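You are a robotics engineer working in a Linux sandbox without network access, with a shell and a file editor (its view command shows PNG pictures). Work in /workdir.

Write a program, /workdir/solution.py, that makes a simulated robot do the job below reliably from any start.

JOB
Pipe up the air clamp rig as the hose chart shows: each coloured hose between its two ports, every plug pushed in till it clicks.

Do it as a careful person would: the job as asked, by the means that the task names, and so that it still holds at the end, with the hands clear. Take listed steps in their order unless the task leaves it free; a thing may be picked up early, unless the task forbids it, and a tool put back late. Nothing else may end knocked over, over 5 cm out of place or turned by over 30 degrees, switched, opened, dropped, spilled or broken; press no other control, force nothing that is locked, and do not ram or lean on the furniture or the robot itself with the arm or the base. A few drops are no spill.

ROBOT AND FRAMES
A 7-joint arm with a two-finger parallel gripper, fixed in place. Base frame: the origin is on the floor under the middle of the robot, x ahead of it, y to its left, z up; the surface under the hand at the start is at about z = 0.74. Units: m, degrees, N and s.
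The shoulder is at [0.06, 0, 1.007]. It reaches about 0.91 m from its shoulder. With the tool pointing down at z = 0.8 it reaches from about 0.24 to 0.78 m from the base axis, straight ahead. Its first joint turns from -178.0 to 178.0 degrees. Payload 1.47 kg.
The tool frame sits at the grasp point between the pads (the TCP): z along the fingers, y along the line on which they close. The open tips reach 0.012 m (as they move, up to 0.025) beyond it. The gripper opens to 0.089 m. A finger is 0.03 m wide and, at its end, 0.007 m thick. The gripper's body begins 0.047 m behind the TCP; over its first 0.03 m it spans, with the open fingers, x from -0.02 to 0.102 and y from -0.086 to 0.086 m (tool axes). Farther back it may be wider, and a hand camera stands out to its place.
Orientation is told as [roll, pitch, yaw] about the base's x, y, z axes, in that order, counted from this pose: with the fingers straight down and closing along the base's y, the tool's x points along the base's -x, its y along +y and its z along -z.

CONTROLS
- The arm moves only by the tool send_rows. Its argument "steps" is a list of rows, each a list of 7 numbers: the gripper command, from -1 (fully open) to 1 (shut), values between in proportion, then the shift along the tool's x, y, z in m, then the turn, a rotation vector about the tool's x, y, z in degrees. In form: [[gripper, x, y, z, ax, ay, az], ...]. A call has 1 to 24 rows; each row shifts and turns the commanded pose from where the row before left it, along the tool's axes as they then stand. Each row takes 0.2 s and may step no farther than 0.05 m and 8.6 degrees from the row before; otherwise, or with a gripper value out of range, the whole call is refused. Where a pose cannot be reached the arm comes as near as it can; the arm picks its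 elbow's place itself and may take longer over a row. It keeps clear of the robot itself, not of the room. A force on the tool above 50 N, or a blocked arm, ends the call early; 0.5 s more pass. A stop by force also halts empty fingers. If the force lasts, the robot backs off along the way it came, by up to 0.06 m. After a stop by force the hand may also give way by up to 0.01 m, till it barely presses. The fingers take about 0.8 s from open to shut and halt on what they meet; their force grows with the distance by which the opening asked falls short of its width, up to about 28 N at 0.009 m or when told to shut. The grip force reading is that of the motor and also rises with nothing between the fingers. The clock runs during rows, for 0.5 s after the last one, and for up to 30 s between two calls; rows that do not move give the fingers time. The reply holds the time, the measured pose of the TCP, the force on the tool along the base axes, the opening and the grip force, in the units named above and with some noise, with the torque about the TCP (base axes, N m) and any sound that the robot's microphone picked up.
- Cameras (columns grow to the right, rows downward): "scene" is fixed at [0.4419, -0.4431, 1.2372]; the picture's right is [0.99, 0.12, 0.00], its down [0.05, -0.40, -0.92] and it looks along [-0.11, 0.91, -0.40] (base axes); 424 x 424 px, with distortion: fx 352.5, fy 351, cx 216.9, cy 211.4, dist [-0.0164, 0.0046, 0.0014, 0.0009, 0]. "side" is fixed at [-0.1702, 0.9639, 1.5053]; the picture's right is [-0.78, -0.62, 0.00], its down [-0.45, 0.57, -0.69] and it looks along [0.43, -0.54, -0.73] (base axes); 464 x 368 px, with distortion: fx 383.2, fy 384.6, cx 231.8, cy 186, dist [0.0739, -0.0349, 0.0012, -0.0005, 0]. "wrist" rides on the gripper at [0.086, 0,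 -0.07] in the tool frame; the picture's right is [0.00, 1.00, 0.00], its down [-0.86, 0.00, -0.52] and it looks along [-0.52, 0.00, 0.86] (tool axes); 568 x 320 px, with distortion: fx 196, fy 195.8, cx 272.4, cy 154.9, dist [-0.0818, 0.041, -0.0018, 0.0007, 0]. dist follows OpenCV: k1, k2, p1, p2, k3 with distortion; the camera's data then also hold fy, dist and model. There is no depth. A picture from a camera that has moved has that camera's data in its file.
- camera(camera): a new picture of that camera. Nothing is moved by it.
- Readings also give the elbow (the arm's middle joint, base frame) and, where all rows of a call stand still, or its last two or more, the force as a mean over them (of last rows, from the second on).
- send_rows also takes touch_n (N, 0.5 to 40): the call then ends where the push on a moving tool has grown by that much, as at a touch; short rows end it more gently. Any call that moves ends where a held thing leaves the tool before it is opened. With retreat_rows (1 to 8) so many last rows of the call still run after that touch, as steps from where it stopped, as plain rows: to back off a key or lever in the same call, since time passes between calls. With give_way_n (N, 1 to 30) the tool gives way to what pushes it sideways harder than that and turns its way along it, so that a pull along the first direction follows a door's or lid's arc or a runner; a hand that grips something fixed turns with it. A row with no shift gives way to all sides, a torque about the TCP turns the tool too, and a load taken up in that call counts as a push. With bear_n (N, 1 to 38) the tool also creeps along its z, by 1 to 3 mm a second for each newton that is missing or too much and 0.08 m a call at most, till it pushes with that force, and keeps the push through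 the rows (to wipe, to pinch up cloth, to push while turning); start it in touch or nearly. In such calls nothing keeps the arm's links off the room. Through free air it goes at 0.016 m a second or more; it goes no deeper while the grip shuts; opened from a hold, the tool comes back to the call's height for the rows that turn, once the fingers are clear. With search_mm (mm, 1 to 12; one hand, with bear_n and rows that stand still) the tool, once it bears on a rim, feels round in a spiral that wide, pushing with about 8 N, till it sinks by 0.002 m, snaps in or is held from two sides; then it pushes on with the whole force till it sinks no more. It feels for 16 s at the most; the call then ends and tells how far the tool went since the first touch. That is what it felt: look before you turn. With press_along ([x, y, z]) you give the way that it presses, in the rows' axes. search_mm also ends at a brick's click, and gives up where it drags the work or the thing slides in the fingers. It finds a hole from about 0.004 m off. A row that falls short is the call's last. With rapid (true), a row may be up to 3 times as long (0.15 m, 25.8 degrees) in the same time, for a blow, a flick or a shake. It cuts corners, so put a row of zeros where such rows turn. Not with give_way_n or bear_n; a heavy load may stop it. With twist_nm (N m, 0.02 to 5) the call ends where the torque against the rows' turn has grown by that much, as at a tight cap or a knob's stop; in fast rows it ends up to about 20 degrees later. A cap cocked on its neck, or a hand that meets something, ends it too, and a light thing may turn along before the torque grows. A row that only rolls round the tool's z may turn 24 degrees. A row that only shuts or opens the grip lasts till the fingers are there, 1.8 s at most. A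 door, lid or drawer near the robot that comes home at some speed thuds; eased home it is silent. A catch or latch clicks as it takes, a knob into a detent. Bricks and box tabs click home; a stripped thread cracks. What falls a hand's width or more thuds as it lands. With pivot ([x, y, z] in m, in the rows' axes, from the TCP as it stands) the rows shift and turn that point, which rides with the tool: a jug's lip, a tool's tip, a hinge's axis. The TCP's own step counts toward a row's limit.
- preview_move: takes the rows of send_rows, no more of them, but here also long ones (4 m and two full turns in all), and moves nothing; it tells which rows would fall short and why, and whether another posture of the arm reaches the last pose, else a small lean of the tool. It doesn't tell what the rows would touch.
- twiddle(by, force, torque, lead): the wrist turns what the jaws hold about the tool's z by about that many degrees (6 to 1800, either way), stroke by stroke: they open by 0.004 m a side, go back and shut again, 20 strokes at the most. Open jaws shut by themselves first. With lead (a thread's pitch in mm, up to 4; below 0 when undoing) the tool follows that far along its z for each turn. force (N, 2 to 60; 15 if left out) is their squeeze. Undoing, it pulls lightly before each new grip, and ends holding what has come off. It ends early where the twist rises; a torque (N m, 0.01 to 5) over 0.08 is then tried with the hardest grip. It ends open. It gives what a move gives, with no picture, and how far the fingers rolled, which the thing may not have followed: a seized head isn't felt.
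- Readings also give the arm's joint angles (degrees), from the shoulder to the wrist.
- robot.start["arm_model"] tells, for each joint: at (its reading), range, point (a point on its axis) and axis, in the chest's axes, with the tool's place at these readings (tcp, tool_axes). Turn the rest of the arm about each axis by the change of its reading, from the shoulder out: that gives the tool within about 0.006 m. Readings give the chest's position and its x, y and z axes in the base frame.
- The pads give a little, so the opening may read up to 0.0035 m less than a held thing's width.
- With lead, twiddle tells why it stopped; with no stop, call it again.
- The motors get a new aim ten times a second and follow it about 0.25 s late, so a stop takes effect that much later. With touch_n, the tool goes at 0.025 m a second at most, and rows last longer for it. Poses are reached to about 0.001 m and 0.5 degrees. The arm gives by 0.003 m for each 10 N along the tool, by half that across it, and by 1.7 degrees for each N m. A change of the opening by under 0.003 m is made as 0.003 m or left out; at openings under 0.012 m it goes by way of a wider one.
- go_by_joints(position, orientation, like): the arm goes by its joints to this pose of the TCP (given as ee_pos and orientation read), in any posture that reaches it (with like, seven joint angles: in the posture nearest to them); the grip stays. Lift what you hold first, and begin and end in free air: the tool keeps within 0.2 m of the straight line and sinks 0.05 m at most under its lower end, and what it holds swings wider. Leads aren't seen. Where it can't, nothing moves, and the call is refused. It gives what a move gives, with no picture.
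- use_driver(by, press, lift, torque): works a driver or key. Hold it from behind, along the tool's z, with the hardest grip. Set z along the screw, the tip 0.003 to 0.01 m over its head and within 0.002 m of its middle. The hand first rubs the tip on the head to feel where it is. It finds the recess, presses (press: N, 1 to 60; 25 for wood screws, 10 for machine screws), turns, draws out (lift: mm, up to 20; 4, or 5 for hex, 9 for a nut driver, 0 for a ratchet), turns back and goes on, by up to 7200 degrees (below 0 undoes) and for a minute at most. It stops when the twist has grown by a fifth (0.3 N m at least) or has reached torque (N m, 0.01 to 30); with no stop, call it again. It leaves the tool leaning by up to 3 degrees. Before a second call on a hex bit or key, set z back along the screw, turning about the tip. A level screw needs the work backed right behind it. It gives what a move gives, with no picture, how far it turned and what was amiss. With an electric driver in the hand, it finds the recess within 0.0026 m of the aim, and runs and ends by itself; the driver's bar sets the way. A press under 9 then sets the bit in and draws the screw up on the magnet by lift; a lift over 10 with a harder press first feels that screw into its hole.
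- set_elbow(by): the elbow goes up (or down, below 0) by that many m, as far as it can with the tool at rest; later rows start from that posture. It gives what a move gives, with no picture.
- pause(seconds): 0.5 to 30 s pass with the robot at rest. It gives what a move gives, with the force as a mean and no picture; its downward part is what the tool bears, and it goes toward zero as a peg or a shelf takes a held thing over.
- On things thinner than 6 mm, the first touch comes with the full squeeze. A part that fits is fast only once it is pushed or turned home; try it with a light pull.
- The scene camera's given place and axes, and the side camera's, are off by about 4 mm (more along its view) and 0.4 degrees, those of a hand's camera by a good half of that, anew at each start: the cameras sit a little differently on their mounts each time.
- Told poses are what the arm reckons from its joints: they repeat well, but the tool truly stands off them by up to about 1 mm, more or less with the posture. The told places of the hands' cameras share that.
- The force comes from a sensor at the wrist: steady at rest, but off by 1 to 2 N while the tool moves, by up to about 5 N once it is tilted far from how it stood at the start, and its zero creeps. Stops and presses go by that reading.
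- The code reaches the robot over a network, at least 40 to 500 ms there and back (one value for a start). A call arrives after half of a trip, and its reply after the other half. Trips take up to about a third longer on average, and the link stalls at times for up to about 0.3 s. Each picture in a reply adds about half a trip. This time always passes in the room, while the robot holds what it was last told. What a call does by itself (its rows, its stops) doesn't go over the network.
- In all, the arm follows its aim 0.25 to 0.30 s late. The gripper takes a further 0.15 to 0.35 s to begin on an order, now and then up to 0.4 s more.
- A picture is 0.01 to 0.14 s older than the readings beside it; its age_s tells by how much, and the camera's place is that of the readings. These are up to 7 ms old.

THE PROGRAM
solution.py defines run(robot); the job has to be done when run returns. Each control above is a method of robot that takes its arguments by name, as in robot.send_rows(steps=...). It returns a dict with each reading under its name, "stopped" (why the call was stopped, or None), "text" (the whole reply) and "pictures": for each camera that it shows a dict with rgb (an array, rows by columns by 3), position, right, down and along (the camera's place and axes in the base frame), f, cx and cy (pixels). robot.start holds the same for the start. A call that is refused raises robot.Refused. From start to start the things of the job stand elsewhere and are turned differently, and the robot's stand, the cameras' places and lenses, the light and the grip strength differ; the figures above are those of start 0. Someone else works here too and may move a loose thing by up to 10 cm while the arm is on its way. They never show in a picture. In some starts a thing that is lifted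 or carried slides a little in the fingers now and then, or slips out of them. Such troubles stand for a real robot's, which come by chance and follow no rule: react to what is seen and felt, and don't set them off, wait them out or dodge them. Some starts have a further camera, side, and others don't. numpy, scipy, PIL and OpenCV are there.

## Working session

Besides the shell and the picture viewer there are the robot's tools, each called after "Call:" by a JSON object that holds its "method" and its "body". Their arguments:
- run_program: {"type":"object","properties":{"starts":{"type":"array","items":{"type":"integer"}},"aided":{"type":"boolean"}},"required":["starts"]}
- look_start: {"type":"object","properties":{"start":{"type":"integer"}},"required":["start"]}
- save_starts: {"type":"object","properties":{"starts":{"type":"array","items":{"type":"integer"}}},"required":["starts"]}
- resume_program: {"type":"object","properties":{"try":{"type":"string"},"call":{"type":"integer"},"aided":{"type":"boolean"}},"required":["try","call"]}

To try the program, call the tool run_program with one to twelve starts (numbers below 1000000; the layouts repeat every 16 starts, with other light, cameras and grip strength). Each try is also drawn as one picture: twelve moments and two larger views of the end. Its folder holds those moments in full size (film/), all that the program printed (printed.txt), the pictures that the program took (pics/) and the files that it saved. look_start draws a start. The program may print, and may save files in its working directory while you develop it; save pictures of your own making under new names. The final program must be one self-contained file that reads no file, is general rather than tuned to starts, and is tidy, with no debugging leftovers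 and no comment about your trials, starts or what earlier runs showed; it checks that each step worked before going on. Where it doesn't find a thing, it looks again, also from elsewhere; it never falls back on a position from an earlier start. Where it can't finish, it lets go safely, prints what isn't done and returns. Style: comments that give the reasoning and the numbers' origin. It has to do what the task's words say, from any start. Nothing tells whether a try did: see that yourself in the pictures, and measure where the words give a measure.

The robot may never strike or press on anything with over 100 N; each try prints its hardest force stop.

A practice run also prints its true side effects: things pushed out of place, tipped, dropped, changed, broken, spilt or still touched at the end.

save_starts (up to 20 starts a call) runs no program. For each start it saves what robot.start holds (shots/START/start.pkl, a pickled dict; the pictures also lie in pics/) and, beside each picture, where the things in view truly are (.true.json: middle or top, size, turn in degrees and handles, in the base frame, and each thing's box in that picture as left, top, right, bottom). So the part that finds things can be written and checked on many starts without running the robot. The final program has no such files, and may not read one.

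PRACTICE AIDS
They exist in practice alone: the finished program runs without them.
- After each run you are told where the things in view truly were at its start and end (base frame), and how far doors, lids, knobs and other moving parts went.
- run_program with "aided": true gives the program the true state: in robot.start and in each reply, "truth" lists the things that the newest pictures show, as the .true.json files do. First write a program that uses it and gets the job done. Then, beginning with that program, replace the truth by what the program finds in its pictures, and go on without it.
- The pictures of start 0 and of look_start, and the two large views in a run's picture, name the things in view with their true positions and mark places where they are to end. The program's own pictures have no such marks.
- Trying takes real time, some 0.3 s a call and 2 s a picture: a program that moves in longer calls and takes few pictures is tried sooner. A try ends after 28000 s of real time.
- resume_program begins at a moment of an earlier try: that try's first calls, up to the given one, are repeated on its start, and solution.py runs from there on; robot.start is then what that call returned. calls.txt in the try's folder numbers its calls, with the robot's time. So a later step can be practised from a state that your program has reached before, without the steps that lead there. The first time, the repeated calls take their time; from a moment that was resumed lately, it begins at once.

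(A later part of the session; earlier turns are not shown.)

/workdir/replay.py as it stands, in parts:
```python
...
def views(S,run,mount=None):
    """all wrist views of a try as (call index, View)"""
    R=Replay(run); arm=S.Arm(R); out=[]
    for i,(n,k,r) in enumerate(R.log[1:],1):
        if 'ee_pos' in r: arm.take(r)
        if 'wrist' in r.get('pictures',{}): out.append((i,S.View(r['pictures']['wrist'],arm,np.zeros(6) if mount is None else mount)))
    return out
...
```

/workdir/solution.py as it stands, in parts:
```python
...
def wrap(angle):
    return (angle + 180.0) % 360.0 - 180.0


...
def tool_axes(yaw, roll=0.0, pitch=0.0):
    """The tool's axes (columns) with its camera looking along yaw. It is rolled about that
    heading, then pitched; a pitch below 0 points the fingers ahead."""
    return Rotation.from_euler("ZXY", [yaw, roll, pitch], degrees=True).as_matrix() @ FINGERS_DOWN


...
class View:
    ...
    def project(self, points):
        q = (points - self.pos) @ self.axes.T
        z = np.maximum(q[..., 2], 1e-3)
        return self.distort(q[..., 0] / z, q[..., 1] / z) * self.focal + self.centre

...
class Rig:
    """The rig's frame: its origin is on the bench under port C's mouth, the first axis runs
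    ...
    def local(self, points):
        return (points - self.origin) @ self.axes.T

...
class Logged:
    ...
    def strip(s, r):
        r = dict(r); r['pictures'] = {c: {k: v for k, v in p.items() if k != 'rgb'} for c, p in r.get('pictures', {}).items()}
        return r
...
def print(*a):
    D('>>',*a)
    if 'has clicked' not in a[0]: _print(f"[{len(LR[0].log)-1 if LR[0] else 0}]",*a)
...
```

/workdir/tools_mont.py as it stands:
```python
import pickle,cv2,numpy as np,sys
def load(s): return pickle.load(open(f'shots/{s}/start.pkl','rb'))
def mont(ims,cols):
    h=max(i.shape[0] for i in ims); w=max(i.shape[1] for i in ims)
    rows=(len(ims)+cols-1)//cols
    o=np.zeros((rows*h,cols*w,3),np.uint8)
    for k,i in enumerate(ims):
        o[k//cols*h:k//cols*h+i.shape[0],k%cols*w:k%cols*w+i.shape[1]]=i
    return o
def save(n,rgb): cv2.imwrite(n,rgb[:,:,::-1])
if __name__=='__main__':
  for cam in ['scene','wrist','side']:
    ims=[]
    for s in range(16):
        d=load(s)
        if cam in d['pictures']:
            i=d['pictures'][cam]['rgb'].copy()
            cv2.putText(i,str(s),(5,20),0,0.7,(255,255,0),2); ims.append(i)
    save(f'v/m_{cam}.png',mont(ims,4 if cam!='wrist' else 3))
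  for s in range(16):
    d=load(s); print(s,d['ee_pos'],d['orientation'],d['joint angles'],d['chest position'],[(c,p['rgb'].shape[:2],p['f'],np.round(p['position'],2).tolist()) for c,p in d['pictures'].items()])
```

Call:
{"method": "run_program", "body": {"starts": [1,4], "aided": true}}

```text
start 1: the program ran to its end; ended at 450 s after 321 calls; force stops 0; side effects: none; picture: runs/011_start1/film.png
truly, at the start (base frame, m): blue air hose middle [0.098, 0.618, 0.744]; blue hose plug middle [0.168, 0.724, 0.747], turned -55.0 degrees; blue hose plug middle [0.221, 0.649, 0.747], turned -55.0 degrees; red air hose middle [0.251, 0.294, 0.745]; red hose plug middle [0.228, 0.42, 0.747], turned -10.0 degrees; red hose plug middle [0.321, 0.4, 0.748], turned -12.0 degrees; yellow air hose middle [0.333, 0.407, 0.744]; yellow hose plug middle [0.363, 0.531, 0.747], turned -35.0 degrees; yellow hose plug middle [0.439, 0.478, 0.747], turned -35.0 degrees; green air hose middle [0.427, 0.323, 0.744]; green hose plug middle [0.519, 0.412, 0.747], turned -67.0 degrees; green hose plug middle [0.554, 0.327, 0.747], turned -67.0 degrees; black air hose middle [0.404, 0.137, 0.744]; black hose plug middle [0.509, 0.208, 0.747], turned -77.0 degrees; black hose plug middle [0.53, 0.119, 0.747], turned -77.0 degrees
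truly, at the end (base frame, m): blue air hose middle [0.113, 0.595, 0.744]; blue hose plug middle [0.204, 0.66, 0.747], turned -75.0 degrees; blue hose plug middle [0.223, 0.643, 0.747], turned -49.0 degrees; red air hose middle [0.272, 0.272, 0.745]; red hose plug middle [0.228, 0.42, 0.747], turned -5.0 degrees; red hose plug middle [0.422, 0.313, 0.748], turned -55.0 degrees; yellow air hose middle [0.461, 0.309, 0.758]; yellow hose plug middle [0.412, 0.471, 0.748], turned -2.0 degrees; yellow hose plug middle [0.616, 0.326, 0.785], turned -46.0 degrees; green air hose middle [0.439, 0.307, 0.744]; green hose plug middle [0.52, 0.412, 0.747], turned -56.0 degrees; green hose plug middle [0.56, 0.324, 0.747], turned -58.0 degrees; black air hose middle [0.412, 0.155, 0.744]; black hose plug middle [0.521, 0.241, 0.747], turned -69.0 degrees; black hose plug middle [0.532, 0.118, 0.747], turned -81.0 degrees; hose chart middle [0.578, 0.651, 0.873], turned -51.0 degrees
[118] Trying again: the plug has pivoted in the fingers.
[163] Trying again: the plug has pivoted in the fingers.
[211] Trying again: the plug has pivoted in the fingers.
[253] Trying again: the hose slipped out.
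[295] Trying again: the plug has pivoted in the fingers.
clicks 1 pokes 1 real 447

start 4: the program ran to its end; ended at 504 s after 347 calls; force stops 0; side effects: none; picture: runs/011_start4/film.png
truly, at the start (base frame, m): blue air hose middle [0.252, 0.534, 0.744]; blue hose plug middle [0.23, 0.659, 0.747], turned -11.0 degrees; blue hose plug middle [0.32, 0.641, 0.747], turned -11.0 degrees; red air hose middle [0.183, 0.384, 0.744]; red hose plug middle [0.222, 0.504, 0.748], turned -39.0 degrees; red hose plug middle [0.294, 0.447, 0.747], turned -39.0 degrees; yellow air hose middle [0.394, 0.283, 0.744]; yellow hose plug middle [0.441, 0.402, 0.747], turned -42.0 degrees; yellow hose plug middle [0.508, 0.339, 0.747], turned -43.0 degrees; green air hose middle [0.37, 0.32, 0.746]; green hose plug middle [0.406, 0.441, 0.747], turned -38.0 degrees; green hose plug middle [0.479, 0.386, 0.747], turned -39.0 degrees; black air hose middle [0.569, 0.121, 0.744]; black hose plug middle [0.546, 0.245, 0.747], turned -11.0 degrees; black hose plug middle [0.636, 0.229, 0.747], turned -11.0 degrees
truly, at the end (base frame, m): blue air hose middle [0.252, 0.534, 0.744]; blue hose plug middle [0.23, 0.659, 0.747], turned -11.0 degrees; blue hose plug middle [0.32, 0.641, 0.747], turned -11.0 degrees; red air hose middle [0.183, 0.384, 0.744]; red hose plug middle [0.222, 0.504, 0.748], turned -39.0 degrees; red hose plug middle [0.294, 0.447, 0.747], turned -39.0 degrees; yellow air hose middle [0.481, 0.265, 0.755]; yellow hose plug middle [0.446, 0.406, 0.748], turned -10.0 degrees; yellow hose plug middle [0.615, 0.325, 0.785], turned -45.0 degrees; green air hose middle [0.445, 0.323, 0.755]; green hose plug middle [0.461, 0.459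, 0.748], turned -30.0 degrees; green hose plug middle [0.57, 0.372, 0.785], turned -45.0 degrees; black air hose middle [0.564, 0.123, 0.744]; black hose plug middle [0.546, 0.246, 0.747], turned -17.0 degrees; black hose plug middle [0.636, 0.229, 0.747], turned -12.0 degrees
[117] Trying again: the plug has pivoted in the fingers.
[224] Trying again: the hose has caught on something.
[272] Trying again: the plug has pivoted in the fingers.
[319] Trying again: the plug has pivoted in the fingers.
clicks 2 pokes 3 real 468
```

```bash
cd /workdir && cat runs/011_start1/dbg.txt | cut -c1-330; echo; cat runs/011_start4/dbg.txt | cut -c1-330
```

```text
[19] fine [0.4491 0.5051 0.739 ] 44.99 [ 1.3 -2.  -0.2  1.7 -0.3 -4.1]
[43] SURVEY t=46 mem=620 cpu=7 blue [-354, -53, 7] y-11 r-0 | blue [-263, -68, 7] y-10 r1 | red [-91, -224, 7] y35 r-2 | red [-11, -173, 8] y32 r-6 | yellow [14, -37, 7] y12 r2 | yellow [-76, -53, 7] y10 r-2 | green [112, -25, 7] y-22 r1 | green [198, -60, 7] y-22 r-0 | black [326, -224, 8] y-33 r-0 | black [248, -175, 7] y-32 r
[43]   options [('blue', 1, np.float64(5.0)), ('blue', 2, np.float64(6.0)), ('red', 0, np.float64(5.5)), ('red', 3, np.float64(7.6)), ('yellow', 8, np.float64(3.5)), ('yellow', 4, np.float64(6.1)), ('green', 5, np.float64(8.2)), ('green', 7, np.float64(4.0)), ('black', 9, np.float64(3.9)), ('black', 6, np.float64(6.8))]
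[43] PIPE yellow [14, -37, 7] y12 r2 -> EJECTOR 4 [0.5, -1.0, 0.0]
[52]   close yellow [15, -36, 7] y10 r1 moved [0.2 1.  0.1] ERR [ 1.2 -1.8 -0.6] 0 1
[52]   take [15, -40, 26] y10 ro0 p-0 gap27 bite5.8
[56]   taken gap 0.0149 [ 0.1 -0.3 -0.1] j5 7.8
[65]   hold True [-5.7  0.  18.2] rise 0.6 len 8.0 TRUE [-6.1  0.  17.8] 0
[73]   poke tip [-36.1   0.   17.9] bore [-0.3  0.  -0. ] [(np.float64(3.8), 5), (np.float64(6.3), 5), (np.float64(7.5), 10), (np.float64(8.4), 15), (np.float64(8.8), 19), (np.float64(9.4), 23), (np.float64(13.5), 20)] snap
[74] >> The yellow hose has clicked into EJECTOR 4.
[98] SURVEY t=131 mem=775 cpu=13 blue [-353, -52, 7] y-12 r1 | blue [-263, -68, 7] y-11 r1 | red [-91, -223, 7] y36 r-1 | red [101, -159, 10] y-6 r-11 | yellow [-1, -58, 8] y40 r-5 | green [200, -58, 7] y-12 r1 | green [114, -25, 7] y-12 r0 | black [326, -224, 8] y-32 r-1 | black [247, -176, 8] y-32 r1 MISSING []
[98]   options [('blue', 1, np.float64(5.5)), ('blue', 2, np.float64(6.5)), ('red', 0, np.float64(6.3)), ('red', 3, np.float64(90.7)), ('yellow', 4, np.float64(2.1)), ('green', 7, np.float64(3.4)), ('green', 5, np.float64(7.8)), ('black', 9, np.float64(3.3)), ('black', 6, np.float64(7.3))]
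[98] PIPE yellow [-1, -58, 8] y40 r-5 -> VALVE C [1.0, -1.0, 15.0]
[106]   close yellow [-2, -57, 7] y40 r-5 moved [-0.4  1.  -0. ] ERR [ 2.1 -1.6 -1.8] 0 -3
[106]   take [5, -65, 26] y40 ro0 p0 gap27 bite6.8
[110]   taken gap 0.0149 [-0.3 -0.2 -0.1] j5 4.5
[118]   hold True [-9.8 -0.1 20.3] rise 13.9 len 14.0 TRUE [-11.1   0.3  17.5] -2
[118] >> Trying again: the plug has pivoted in the fingers.
[144] SURVEY t=191 mem=791 cpu=20 blue [-353, -52, 7] y-12 r2 | blue [-263, -68, 7] y-11 r1 | red [-90, -223, 7] y41 r-3 | red [110, -162, 8] y-7 r-7 | yellow [0, -58, 8] y42 r-7 | green [200, -58, 7] y-11 r1 | green [114, -25, 7] y-12 r0 | black [326, -224, 8] y-32 r0 | black [247, -176, 8] y-31 r1 MISSING []
[144]   options [('blue', 1, np.float64(5.5)), ('blue', 2, np.float64(6.5)), ('red', 0, np.float64(7.0)), ('red', 3, np.float64(61.6)), ('yellow', 4, np.float64(14.1)), ('green', 7, np.float64(3.4)), ('green', 5, np.float64(7.8)), ('black', 9, np.float64(3.3)), ('black', 6, np.float64(7.3))]
[144] PIPE black [326, -224, 8] y-32 r0 -> REGULATOR OUT [0.3, -1.0, 0.0]
[151]   close black [326, -224, 7] y-33 r-2 moved [-0.2 -0.2 -0.1] ERR [-0.7 -2.1 -0.6] -1 -2
[151]   take [323, -228, 26] y-33 ro0 p0 gap27 bite6.1
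[155]   taken gap 0.0149 [ 0.9 -0.2  0.3] j5 32.7
[163]   hold True [-4.2  0.1 20. ] rise 21.1 len 17.0 TRUE [-5.7 -0.1 17.3] 0
[163] >> Trying again: the plug has pivoted in the fingers.
[192] SURVEY t=264 mem=814 cpu=25 blue [-353, -52, 7] y-12 r2 | blue [-263, -68, 7] y-11 r2 | red [-90, -223, 7] y40 r-2 | red [110, -161, 9] y-9 r1 | yellow [0, -57, 8] y42 r-9 | green [200, -58, 7] y-12 r0 | green [114, -25, 7] y-12 r0 | black [328, -223, 8] y-37 r-1 | black [234, -144, 7] y-25 r-1 MISSING []
[192]   options [('blue', 1, np.float64(5.5)), ('blue', 2, np.float64(6.5)), ('red', 0, np.float64(7.0)), ('red', 3, np.float64(55.9)), ('yellow', 4, np.float64(15.0)), ('green', 7, np.float64(3.4)), ('green', 5, np.float64(7.8)), ('black', 9, np.float64(15.8)), ('black', 6, np.float64(52.5))]
[192] PIPE green [200, -58, 7] y-12 r0 -> EJECTOR 3 [0.4, -1.0, 0.0]
[199]   close green [200, -58, 7] y-11 r0 moved [-0.1 -0.4  0.2] ERR [-0.1 -1.8 -0.5] 0 0
[199]   take [199, -62, 26] y-11 ro0 p-0 gap27 bite6.0
[203]   taken gap 0.0149 [-0.  -0.6  0.5] j5 18.2
[211]   hold True [-5.5  0.1 19.5] rise 12.2 len 21.5 TRUE [-6.9  0.5 18.6] 1
[211] >> Trying again: the plug has pivoted in the fingers.
[238] SURVEY t=323 mem=814 cpu=31 blue [-353, -52, 7] y-12 r2 | blue [-263, -68, 7] y-11 r1 | red [-91, -223, 7] y41 r-1 | red [115, -163, 8] y-8 r-5 | yellow [5, -57, 7] y38 r-13 | green [205, -58, 7] y-13 r1 | green [114, -25, 7] y-11 r0 | black [328, -223, 8] y-36 r-1 | black [234, -144, 7] y-25 r-2 MISSING []
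[238]   options [('blue', 1, np.float64(5.5)), ('blue', 2, np.float64(6.5)), ('red', 0, np.float64(7.0)), ('red', 3, np.float64(52.9)), ('yellow', 4, np.float64(14.1)), ('green', 7, np.float64(16.0)), ('green', 5, np.float64(7.8)), ('black', 9, np.float64(15.7)), ('black', 6, np.float64(74.3))]
[238] PIPE blue [-353, -52, 7] y-12 r2 -> CLAMP 2 [0.5, 0.0, 0.0]
[248]   close blue [-354, -53, 8] y-10 r-1 moved [-1.2 -0.5  0.2] ERR [ 0.4 -1.3 -0.5] 0 -1
[248]   take [-356, -61, 28] y-10 ro0 p-10 gap27 bite3.5
[252]   taken gap 0.0149 [-0.1  0.9 -0.2] j5 -9.1
[253] >> Trying again: the hose slipped out.
[276] SURVEY t=381 mem=814 cpu=37 blue [-263, -68, 7] y-11 r1 | blue [-353, -52, 7] y-12 r1 | red [-90, -223, 7] y40 r-1 | red [115, -164, 9] y-10 r-5 | yellow [5, -58, 8] y42 r-7 | green [204, -58, 7] y-13 r-0 | green [114, -25, 7] y-11 r-0 | black [328, -223, 7] y-37 r-1 | black [234, -144, 7] y-25 r-1 MISSING []
[276]   options [('blue', 2, np.float64(6.0)), ('blue', 1, np.float64(17.0)), ('red', 0, np.float64(6.5)), ('red', 3, np.float64(73.7)), ('yellow', 4, np.float64(14.6)), ('green', 7, np.float64(16.0)), ('green', 5, np.float64(7.3)), ('black', 9, np.float64(16.3)), ('black', 6, np.float64(146.2))]
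[276] PIPE blue [-263, -68, 7] y-11 r1 -> VALVE A [0.0, 0.0, 0.0]
[283]   close blue [-264, -68, 7] y-10 r0 moved [-0.3 -0.1  0.3] ERR [ 0.7 -1.4 -0.5] 0 0
[283]   take [-264, -73, 26] y-10 ro0 p-0 gap27 bite6.0
[287]   taken gap 0.0149 [ 0.5 -0.6 -0.1] j5 -4.7
[295]   hold True [-5.2  0.3 19.2] rise 18.1 len 20.5 TRUE [-6.5  0.3 17.3] 0
[295] >> Trying again: the plug has pivoted in the fingers.
[321] SURVEY t=450 mem=819 cpu=43 blue [-258, -71, 7] y-3 r-0 | blue [-285, -71, 7] y-32 r1 | red [-90, -223, 7] y40 r-2 | red [115, -164, 9] y-10 r-4 | yellow [5, -58, 8] y43 r-6 | green [204, -58, 7] y-13 r-1 | green [114, -25, 7] y-11 r0 | black [328, -223, 7] y-37 r-1 | black [234, -144, 7] y-25 r-3 MISSING []

[20] fine [0.4495 0.5058 0.7406] 44.95 [ 0.5  0.2  0.2  4.5  8.  -1.3]
[44] SURVEY t=53 mem=627 cpu=6 blue [-182, -3, 7] y34 r0 | blue [-258, -54, 7] y34 r0 | red [-159, -169, 7] y7 r-4 | red [-67, -159, 7] y6 r-1 | yellow [68, -88, 6] y3 r-0 | yellow [161, -85, 6] y2 r-0 | green [107, -72, 7] y7 r0 | green [17, -84, 7] y7 r0 | black [257, -123, 7] y33 r-1 | black [333, -71, 7] y35 r2 MISSING []
[44]   options [('blue', 1, np.float64(4.9)), ('red', 0, np.float64(48.6)), ('red', 3, np.float64(6.0)), ('yellow', 4, np.float64(6.4)), ('yellow', 8, np.float64(3.5)), ('green', 7, np.float64(3.5)), ('green', 5, np.float64(6.4)), ('black', 6, np.float64(6.8)), ('black', 9, np.float64(3.5))]
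[44] PIPE yellow [161, -85, 6] y2 r-0 -> EJECTOR 4 [0.5, -1.0, 0.0]
[53]   close yellow [160, -85, 7] y2 r2 moved [-0.4 -0.3  0.8] ERR [ 0.5 -1.3  0.8] 0 2
[53]   take [160, -90, 26] y2 ro0 p-0 gap27 bite5.6
[57]   taken gap 0.0147 [ 1.  -0.  -0.7] j5 5.2
[65]   hold True [-5.4  0.1 17.8] rise 1.1 len 8.5 TRUE [-6.2  0.3 18.4] 0
[73]   poke tip [-35.9   0.1  17.2] bore [-0.5 -0.  -0.1] [(np.float64(2.5), 5), (np.float64(5.7), 6), (np.float64(6.9), 9), (np.float64(7.6), 14), (np.float64(8.1), 19), (np.float64(8.7), 24), (np.float64(12.2), 21)] snap
[74] >> The yellow hose has clicked into EJECTOR 4.
[97] SURVEY t=136 mem=775 cpu=12 blue [-182, -3, 7] y34 r1 | blue [-258, -54, 7] y34 r0 | red [-68, -160, 7] y6 r-0 | red [-159, -170, 8] y7 r-2 | yellow [68, -86, 6] y29 r-1 | green [109, -69, 7] y18 r0 | green [17, -84, 7] y13 r0 | black [257, -123, 8] y35 r0 | black [333, -71, 7] y33 r-2 MISSING []
[97]   options [('blue', 1, np.float64(5.5)), ('red', 3, np.float64(6.5)), ('red', 0, np.float64(58.8)), ('yellow', 4, np.float64(1.0)), ('green', 7, np.float64(3.0)), ('green', 5, np.float64(7.0)), ('black', 6, np.float64(76.8)), ('black', 9, np.float64(3.0))]
[97] PIPE yellow [68, -86, 6] y29 r-1 -> VALVE C [1.0, -1.0, 15.0]
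[105]   close yellow [68, -86, 7] y29 r1 moved [-0.  -0.4  0.9] ERR [ 0.7 -1.  -0.1] 1 1
[105]   take [70, -90, 26] y29 ro0 p-0 gap27 bite5.8
[109]   taken gap 0.0153 [-0.   0.3  0.2] j5 6.0
[117]   hold True [-4.6  0.2 19.6] rise 20.6 len 21.5 TRUE [-5.5  0.7 19.4] 0
[117] >> Trying again: the plug has pivoted in the fingers.
[144] SURVEY t=206 mem=778 cpu=19 blue [-182, -3, 7] y34 r1 | blue [-258, -54, 7] y34 r0 | red [-68, -159, 7] y6 r0 | red [-159, -170, 7] y7 r-1 | yellow [71, -82, 6] y31 r-1 | green [113, -65, 7] y21 r-0 | green [18, -84, 7] y18 r0 | black [333, -72, 8] y33 r-1 | black [257, -123, 8] y35 r1 MISSING []
[144]   options [('blue', 1, np.float64(5.4)), ('red', 3, np.float64(6.5)), ('red', 0, np.float64(57.6)), ('yellow', 4, np.float64(13.0)), ('green', 7, np.float64(3.0)), ('green', 5, np.float64(7.0)), ('black', 9, np.float64(3.0)), ('black', 6, np.float64(198.2))]
[144] PIPE green [113, -65, 7] y21 r-0 -> EJECTOR 3 [0.0, -1.0, 0.0]
[151]   close green [113, -65, 7] y21 r1 moved [-0.1 -0.1  0.1] ERR [ 0.8 -0.3  0.9] 0 1
[151]   take [114, -69, 26] y21 ro0 p-0 gap27 bite5.7
[155]   taken gap 0.0147 [ 0.8 -0.  -0.4] j5 -1.3
[163]   hold True [-5.4  0.2 18.1] rise 1.1 len 9.0 TRUE [-5.8  0.3 18.7] 0
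[172]   poke tip [-35.9   0.2  17.6] bore [-0.5 -0.  -0. ] [(np.float64(2.9), 4), (np.float64(3.9), 8), (np.float64(7.2), 8), (np.float64(8.1), 14), (np.float64(8.6), 19), (np.float64(9.1), 24), (np.float64(10.1), 29), (np.float64(13.8), 24)] snap
[173] >> The green hose has clicked into EJECTOR 3.
[196] SURVEY t=284 mem=804 cpu=25 blue [-258, -54, 7] y34 r0 | blue [-182, -3, 7] y34 r1 | red [-68, -160, 7] y6 r-1 | red [-159, -170, 8] y8 r-3 | yellow [72, -81, 6] y35 r-1 | green [19, -83, 7] y33 r0 | black [333, -72, 8] y34 r-1 | black [257, -123, 8] y35 r1 MISSING []
[196]   options [('blue', 1, np.float64(5.4)), ('red', 3, np.float64(6.5)), ('red', 0, np.float64(48.0)), ('yellow', 4, np.float64(13.0)), ('green', 5, np.float64(1.0)), ('black', 9, np.float64(3.0)), ('black', 6, np.float64(245.5))]
[196] PIPE green [19, -83, 7] y33 r0 -> VALVE D [1.0, -1.0, 15.0]
[204]   close green [19, -83, 7] y33 r0 moved [-0.1 -0.4  0.4] ERR [ 0.2 -0.8  0.1] 1 0
[204]   take [21, -87, 26] y33 ro0 p-0 gap27 bite6.0
[208]   taken gap 0.0147 [ 0.  -0.2  0.8] j5 4.8
[216]   hold True [-4.9  0.1 19.8] rise 9.2 len 21.5 TRUE [-5.2  0.4 19.8] 0
[221]   poke tip [-34.5   0.2  18.7] bore [0.2 0.  0.1] [(np.float64(2.1), 7), (np.float64(3.4), 11), (np.float64(5.4), 13), (np.float64(5.4), 20)] 
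[224] >> Trying again: the hose has caught on something.
[251] SURVEY t=364 mem=806 cpu=31 blue [-182, -3, 7] y34 r1 | blue [-258, -54, 7] y34 r0 | red [-159, -170, 8] y7 r-3 | red [-67, -160, 7] y6 r1 | yellow [73, -80, 7] y35 r-1 | green [44, -33, 7] y15 r0 | black [333, -72, 8] y33 r-1 | black [257, -123, 8] y35 r1 MISSING []
[251]   options [('blue', 1, np.float64(5.4)), ('red', 0, np.float64(62.7)), ('red', 3, np.float64(6.5)), ('yellow', 4, np.float64(78.8)), ('green', 5, np.float64(1.0)), ('black', 9, np.float64(3.0)), ('black', 6, np.float64(245.2))]
[251] PIPE green [44, -33, 7] y15 r0 -> VALVE D [1.0, -1.0, 15.0]
[259]   close green [44, -33, 7] y15 r1 moved [-0.3  0.   0.1] ERR [ 0.5 -1.  -0. ] 1 1
[259]   take [45, -37, 26] y15 ro0 p-0 gap27 bite5.8
[263]   taken gap 0.0153 [-0.2 -0.5 -0.5] j5 2.7
[272]   hold True [-5.2  0.3 18.7] rise 16.6 len 21.5 TRUE [-5.   0.1 18.8] 4
[272] >> Trying again: the plug has pivoted in the fingers.
[299] SURVEY t=434 mem=806 cpu=36 blue [-182, -3, 7] y34 r1 | blue [-258, -54, 7] y34 r-0 | red [-159, -170, 8] y8 r-4 | red [-67, -160, 7] y6 r-0 | yellow [74, -80, 7] y36 r-0 | green [44, -33, 7] y15 r-0 | black [333, -71, 7] y33 r-1 | black [257, -123, 8] y35 r1 MISSING []
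[299]   options [('blue', 1, np.float64(5.5)), ('red', 0, np.float64(50.7)), ('red', 3, np.float64(6.5)), ('yellow', 4, np.float64(79.6)), ('green', 5, np.float64(13.0)), ('black', 9, np.float64(3.0)), ('black', 6, np.float64(249.3))]
[299] PIPE black [333, -71, 7] y33 r-1 -> REGULATOR OUT [0.0, -1.0, 0.0]
[307]   close black [333, -72, 8] y35 r-3 moved [-0.2 -0.6  0.7] ERR [ 1.3 -2.2  1.7] 1 -3
[307]   take [336, -76, 26] y35 ro0 p0 gap27 bite6.9
[311]   taken gap 0.0147 [ 0.  -0.1  0.3] j5 5.5
[319]   hold True [-4.5  0.2 19.5] rise 17.9 len 16.0 TRUE [-6.4  0.8 19.3] 0
[319] >> Trying again: the plug has pivoted in the fingers.
[347] SURVEY t=503 mem=829 cpu=42 blue [-182, -3, 7] y34 r0 | blue [-258, -54, 7] y34 r0 | red [-159, -170, 8] y7 r-2 | red [-67, -160, 7] y6 r-1 | yellow [74, -80, 7] y36 r-1 | green [44, -33, 7] y15 r-0 | black [332, -71, 8] y32 r-1 | black [255, -123, 8] y29 r1 MISSING []
```

```bash
cd /workdir && cat > t9.py <<'E'
import sys,pickle,re,numpy as np,cv2
import solution as S, replay
from tools_mont import *
def holds(run):
    ev=pickle.load(open(run+'/ev.pkl','rb')); mount=ev[0][2]
    vs=replay.views(S,run,mount); out=[]
    for l in open(run+'/dbg.txt'):
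        if '  hold' in l:
            c=int(l[1:l.index(']')]); out.append((c,l.strip(),[v for i,v in vs if i<=c][-3:]))
    return out
def crop(view,sc=4,w=22):
    col,row=view.project(view.tool_pos+view.tool_axes@[-0.021,0,0.012])
    cols,rows=col+np.arange(-w,w,1/sc),row+np.arange(-50,35,1/sc)
    p=cv2.remap(view.balanced,*np.float32(np.meshgrid(cols,rows)),cv2.INTER_CUBIC)
    return (255*np.clip(p/255,0,1)**0.6).astype(np.uint8)
if __name__=='__main__':
    ims=[]
    for run in sys.argv[1:]:
        for c,l,vs in holds(run):
            print(l)
            for v in vs:
                i=crop(v); cv2.putText(i,str(c),(3,14),0,0.5,(255,255,0),1); ims.append(i)
    save('v/a.png',mont(ims,9))
E
python t9.py runs/011_start1 runs/011_start4
```

```text
[65]   hold True [-5.7  0.  18.2] rise 0.6 len 8.0 TRUE [-6.1  0.  17.8] 0
[118]   hold True [-9.8 -0.1 20.3] rise 13.9 len 14.0 TRUE [-11.1   0.3  17.5] -2
[163]   hold True [-4.2  0.1 20. ] rise 21.1 len 17.0 TRUE [-5.7 -0.1 17.3] 0
[211]   hold True [-5.5  0.1 19.5] rise 12.2 len 21.5 TRUE [-6.9  0.5 18.6] 1
[295]   hold True [-5.2  0.3 19.2] rise 18.1 len 20.5 TRUE [-6.5  0.3 17.3] 0
[65]   hold True [-5.4  0.1 17.8] rise 1.1 len 8.5 TRUE [-6.2  0.3 18.4] 0
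[117]   hold True [-4.6  0.2 19.6] rise 20.6 len 21.5 TRUE [-5.5  0.7 19.4] 0
[163]   hold True [-5.4  0.2 18.1] rise 1.1 len 9.0 TRUE [-5.8  0.3 18.7] 0
[216]   hold True [-4.9  0.1 19.8] rise 9.2 len 21.5 TRUE [-5.2  0.4 19.8] 0
[272]   hold True [-5.2  0.3 18.7] rise 16.6 len 21.5 TRUE [-5.   0.1 18.8] 4
[319]   hold True [-4.5  0.2 19.5] rise 17.9 len 16.0 TRUE [-6.4  0.8 19.3] 0
```

View /workdir/v/a.png

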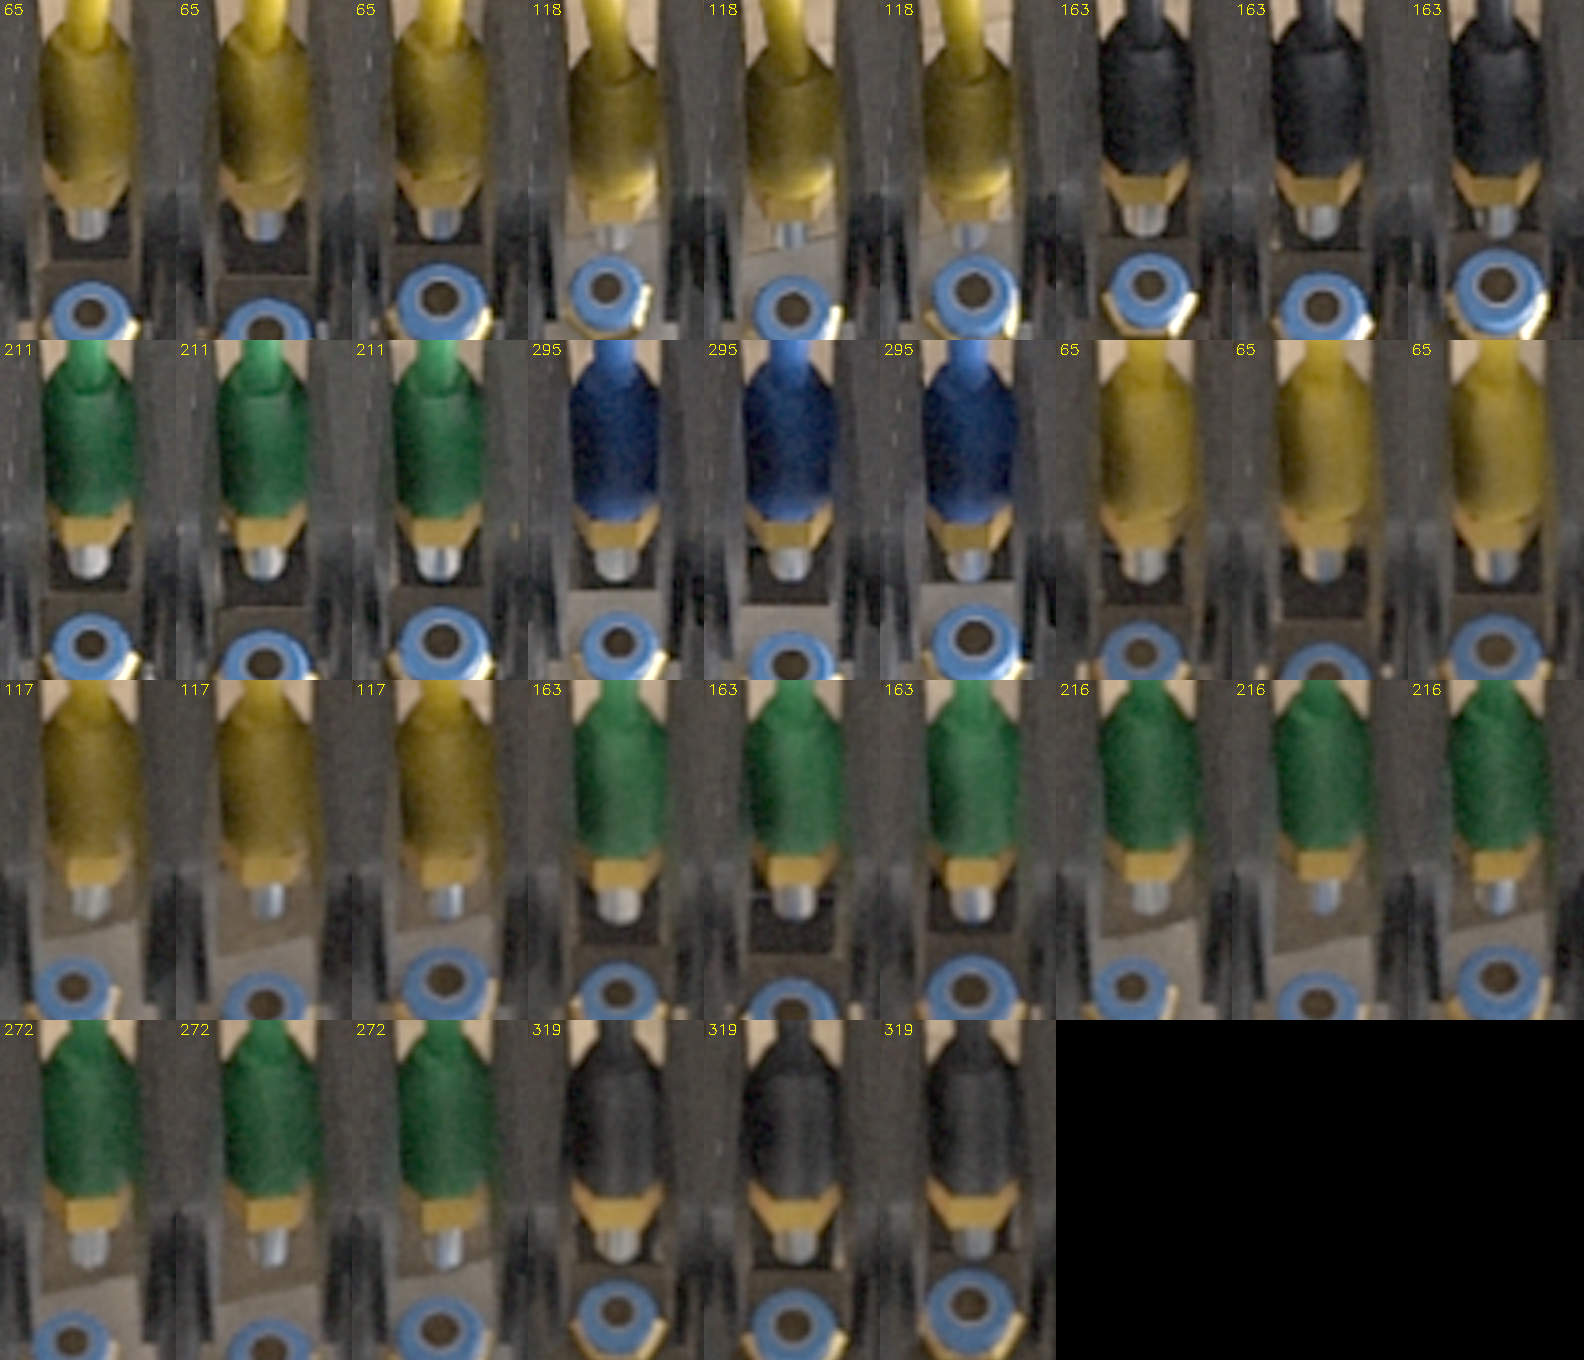

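```bash
cd /workdir && cat > lg.py <<'E'
import sys,pickle,numpy as np
import solution as S
run=sys.argv[1]; a,b=int(sys.argv[2]),int(sys.argv[3])
log=pickle.load(open(run+'/log.pkl','rb')); ev=pickle.load(open(run+'/ev.pkl','rb')); rig=S.Rig(*ev[0][1])
for i in range(a,b+1):
    n,k,r=log[i]
    if 'refused' in r: print(i,n,r); continue
    if n=='camera' and len(sys.argv)<5: continue
    o=r['orientation']
    print(i,n[:6],len(k.get('steps',[])),{x:y for x,y in k.items() if x not in('steps','like','position','orientation')},'t',r['time'],(rig.local(np.array(r['ee_pos']))*1e3).round(1),np.round([o[0],o[1],S.wrap(o[2]-rig.yaw)],1),'F',(rig.axes@np.array(r.get('mean force',r['wrist_force']))).round(1),'gap',r['finger_gap'],r['grip_force'],r['stopped'] or '',r.get('heard',''))
E
python lg.py runs/011_start1 248 258; python lg.py runs/011_start4 208 232
```

```text
249 send_r 1 {} t 348.8 [-354.6  -57.4   92.5] [ -0.2 -10.  -12.2] F [ 0.3 -0.5 -0.1] gap 0.0276 0.2  
250 send_r 2 {} t 349.8 [-357.4  -71.5   92.9] [  0.3  -9.9 -10. ] F [ 0.1 -0.2 -0.2] gap 0.0276 0.0  
251 send_r 3 {'touch_n': 5} t 353.3 [-355.7  -59.6   28. ] [ -0.2 -10.   -9.9] F [ 0.8 -0.4  0.2] gap 0.0276 0.0  
252 send_r 1 {} t 354.8 [-355.9  -59.9   28.1] [ -0.2 -10.   -9.9] F [ 0.4 -0.6  0.2] gap 0.0149 28.4  
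253 send_r 3 {'touch_n': 5} t 356.6 [-355.5  -60.7   57.7] [ -0.2 -10.1  -9.9] F [-0.1 -0.5 -0.3] gap 0.0 22.7 stopped in row 2: the held thing left the tool; the commanded pose is now the measured one 
254 send_r 1 {} t 357.9 [-355.7  -60.6   57.9] [ -0.2 -10.1  -9.9] F [ 0.2 -0.3 -0.4] gap 0.024 0.0  
255 send_r 4 {} t 359.3 [-356.9  -69.   107.1] [ -0.2 -10.1  -9.9] F [ 0.3 -0.4 -0.3] gap 0.024 0.2  
256 send_r 3 {} t 360.7 [-356.2  -70.8  149.6] [  0.1   0.1 -10.2] F [ 0.4 -0.2 -0.2] gap 0.024 0.0  
257 send_r 4 {} t 362.3 [-320.4 -158.4  170.2] [0.1 0.2 0.3] F [ 0.3 -0.1  0. ] gap 0.024 0.0  
208 send_r 1 {} t 307.3 [ 21.1 -87.   26.9] [-0.2  0.3 32.2] F [-0.3 -0.2  0.9] gap 0.0147 28.1  
209 send_r 3 {'touch_n': 5} t 310.3 [ 20.9 -86.9  77. ] [-0.2  0.3 32.2] F [-0.3  0.1  0.1] gap 0.0147 27.8  
210 send_r 8 {'touch_n': 5} t 312.7 [ 56.1 -79.1  76.1] [15.4  2.9  1. ] F [-0.1 -0.   0.2] gap 0.0147 28.4  
211 send_r 2 {'touch_n': 5} t 313.9 [ 55.1 -78.9  77.1] [14.8  2.7  0.5] F [-0.4  0.1  0.5] gap 0.0147 27.7  
213 send_r 2 {'touch_n': 5} t 315.9 [ 54.6 -66.8  64.8] [14.8  2.8  0.5] F [-0.6 -0.1  0.4] gap 0.0147 27.8  
215 send_r 2 {'touch_n': 5} t 317.7 [ 56.1 -58.6  65. ] [15.3  2.8  0.6] F [-0.4 -0.   0.4] gap 0.0147 28.0  
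217 send_r 2 {'touch_n': 5} t 319.9 [ 56.1 -36.6  66.6] [15.3  5.6  1.8] F [-0.6 -0.1  0.3] gap 0.0147 27.8  
218 send_r 5 {} t 321.8 [ 56.4 -30.2  66.9] [15.3  5.9  1.8] F [ 0.4 -6.7  3.6] gap 0.0147 28.0  
219 send_r 3 {} t 323.1 [ 56.5 -28.9  66.9] [15.3  6.1  1.9] F [  0.1 -11.1   4.6] gap 0.0147 27.9  
220 send_r 3 {} t 324.6 [ 56.5 -26.9  66.7] [15.3  6.1  1.9] F [  0.3 -13.1   4.1] gap 0.0147 27.8  
221 send_r 3 {} t 326.0 [ 56.6 -26.7  66.7] [15.3  6.6  2.1] F [  0.1 -20.2   6. ] gap 0.0147 28.2  
222 send_r 4 {} t 327.6 [ 56.4 -26.7  66.3] [15.2  5.9  1.8] F [-0.1 -2.2 -3.3] gap 0.0147 27.8  
223 send_r 4 {} t 329.2 [ 56.2 -27.   66. ] [15.1  5.3  1.6] F [-0.6 10.6 -9. ] gap 0.0147 27.7  
224 send_r 2 {'touch_n': 5} t 330.6 [ 55.9 -28.7  66. ] [14.8  4.9  1.2] F [-0.1 -1.9 -0.2] gap 0.0147 28.1 stopped in row 1: the force on the tool changed by as much as was asked; the commanded pose now lies on the row's line, as far along as the tool got 
225 send_r 2 {'touch_n': 8} t 331.9 [ 55.7 -30.3  66. ] [14.8  4.7  1.2] F [ 0.3 -3.4  0.3] gap 0.0147 27.9 stopped in row 1: the force on the tool changed by as much as was asked; the commanded pose now lies on the row's line, as far along as the tool got 
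226 send_r 8 {'touch_n': 5} t 333.3 [ 55.2 -33.9  66.3] [13.4  4.5  3.5] F [ 0.4 -0.8  0.3] gap 0.0147 27.7 stopped in row 2: the force on the tool changed by as much as was asked; the commanded pose now lies on the row's line, as far along as the tool got 
227 send_r 2 {'touch_n': 5} t 334.6 [ 55.5 -33.9  63.8] [13.4  4.6  3.6] F [-0.9 -1.1  0.3] gap 0.0147 27.9 stopped in row 1: the force on the tool changed by as much as was asked; the commanded pose now lies on the row's line, as far along as the tool got 
228 send_r 1 {} t 336.0 [ 55.  -34.2  64.1] [13.4  4.5  3.6] F [-0.6 -0.2  0.5] gap 0.0237 0.0  
229 send_r 4 {} t 337.6 [ 66.7 -29.3 113. ] [13.4  4.5  3.6] F [-0.6 -0.1  0.3] gap 0.0237 0.1  
230 send_r 4 {} t 339.2 [ 66.7 -49.5 148.9] [0.4 0.  3. ] F [-0.4  0.1  0.6] gap 0.0237 0.0  
231 send_r 2 {} t 340.4 [ 70.  -50.6 150.9] [-0.2 -0.1  8.9] F [-0.5 -0.2  0.7] gap 0.0237 0.0  
```

```bash
cd /workdir && python - <<'E'
import solution as S, replay, numpy as np, cv2
from tools_mont import *
ims=[]
for st in (1,9,14):
    vs=replay.views(S,f'runs/006_start{st}')
    for i,v in vs[-11:-9]: ims.append(v.rgb[::-1,::-1])
save('v/a.png',mont(ims,2))
E
python - <<'E'
import json,glob
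for s in range(16):
    for f in glob.glob(f'/workdir/shots/{s}/**/*scene*.true.json',recursive=True):
        t=json.load(open(f)); t=t['things'] if isinstance(t,dict) else t
        print(s,[{k:v for k,v in x.items() if k not in('box','name')} for x in t if 'chart' in x['name']])
E
```

```text
0 []
1 []
2 []
3 []
4 []
5 []
6 []
7 []
8 []
9 []
10 []
11 []
12 []
13 [{'centre': [0.529, 0.691, 0.873], 'size': [0.42, 0.193, 0.265], 'yaw': -43.0, 'tilt': 0, 'foot_top_z': [0.74, 1.005]}]
14 []
15 []
```

View /workdir/v/a.png

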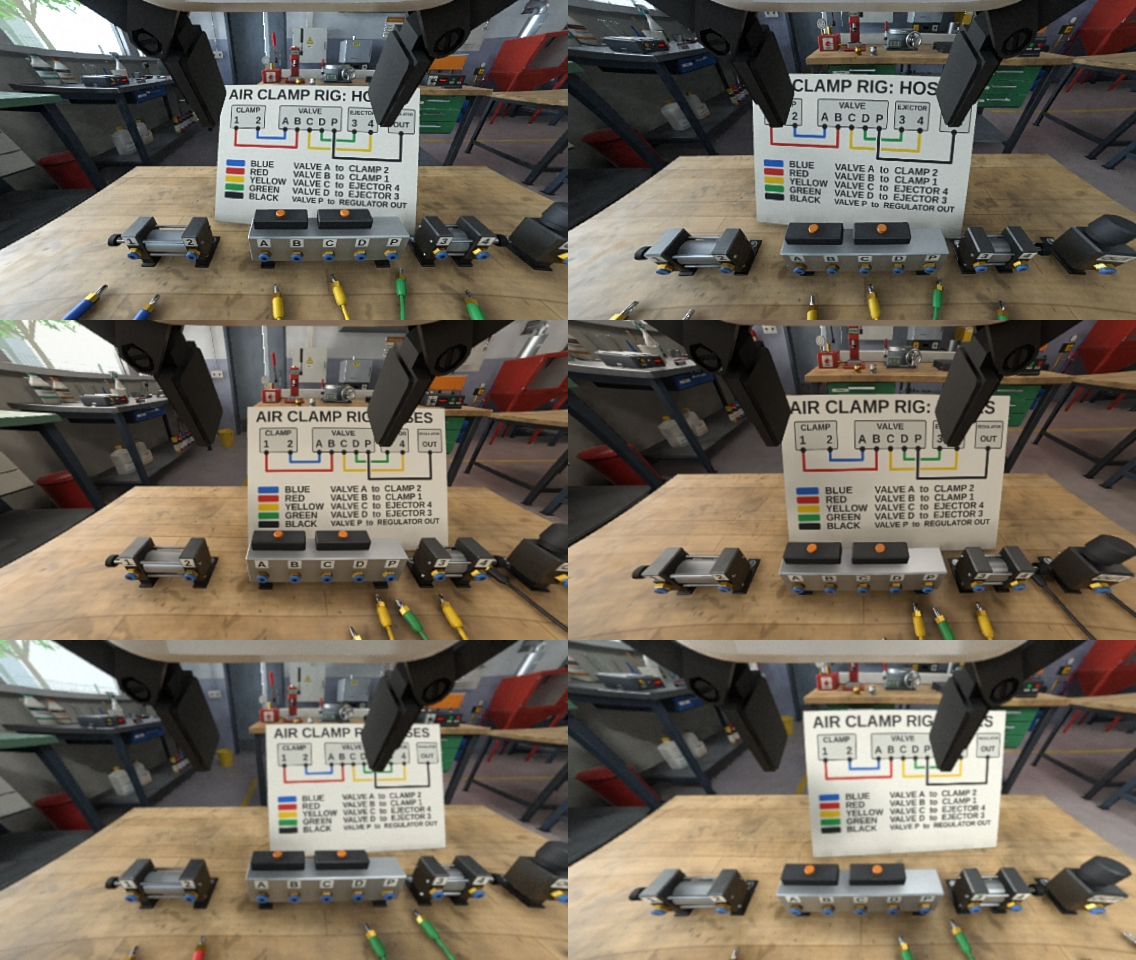

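```bash
cd /workdir && python - <<'E'
import solution as S, replay, numpy as np, cv2
from tools_mont import *
ims=[]
for st in (2,7,14):
    vs=replay.views(S,f'runs/009_start{st}')
    c=[v for i,v in vs if v.tool_pos[2]>0.88 and v.gap>0.02][-10:]
    ims+=[c[k].rgb[::-1,::-1] for k in (6,7,8)]
save('v/a.png',mont(ims,3))
E
```

```text
(no output)
```

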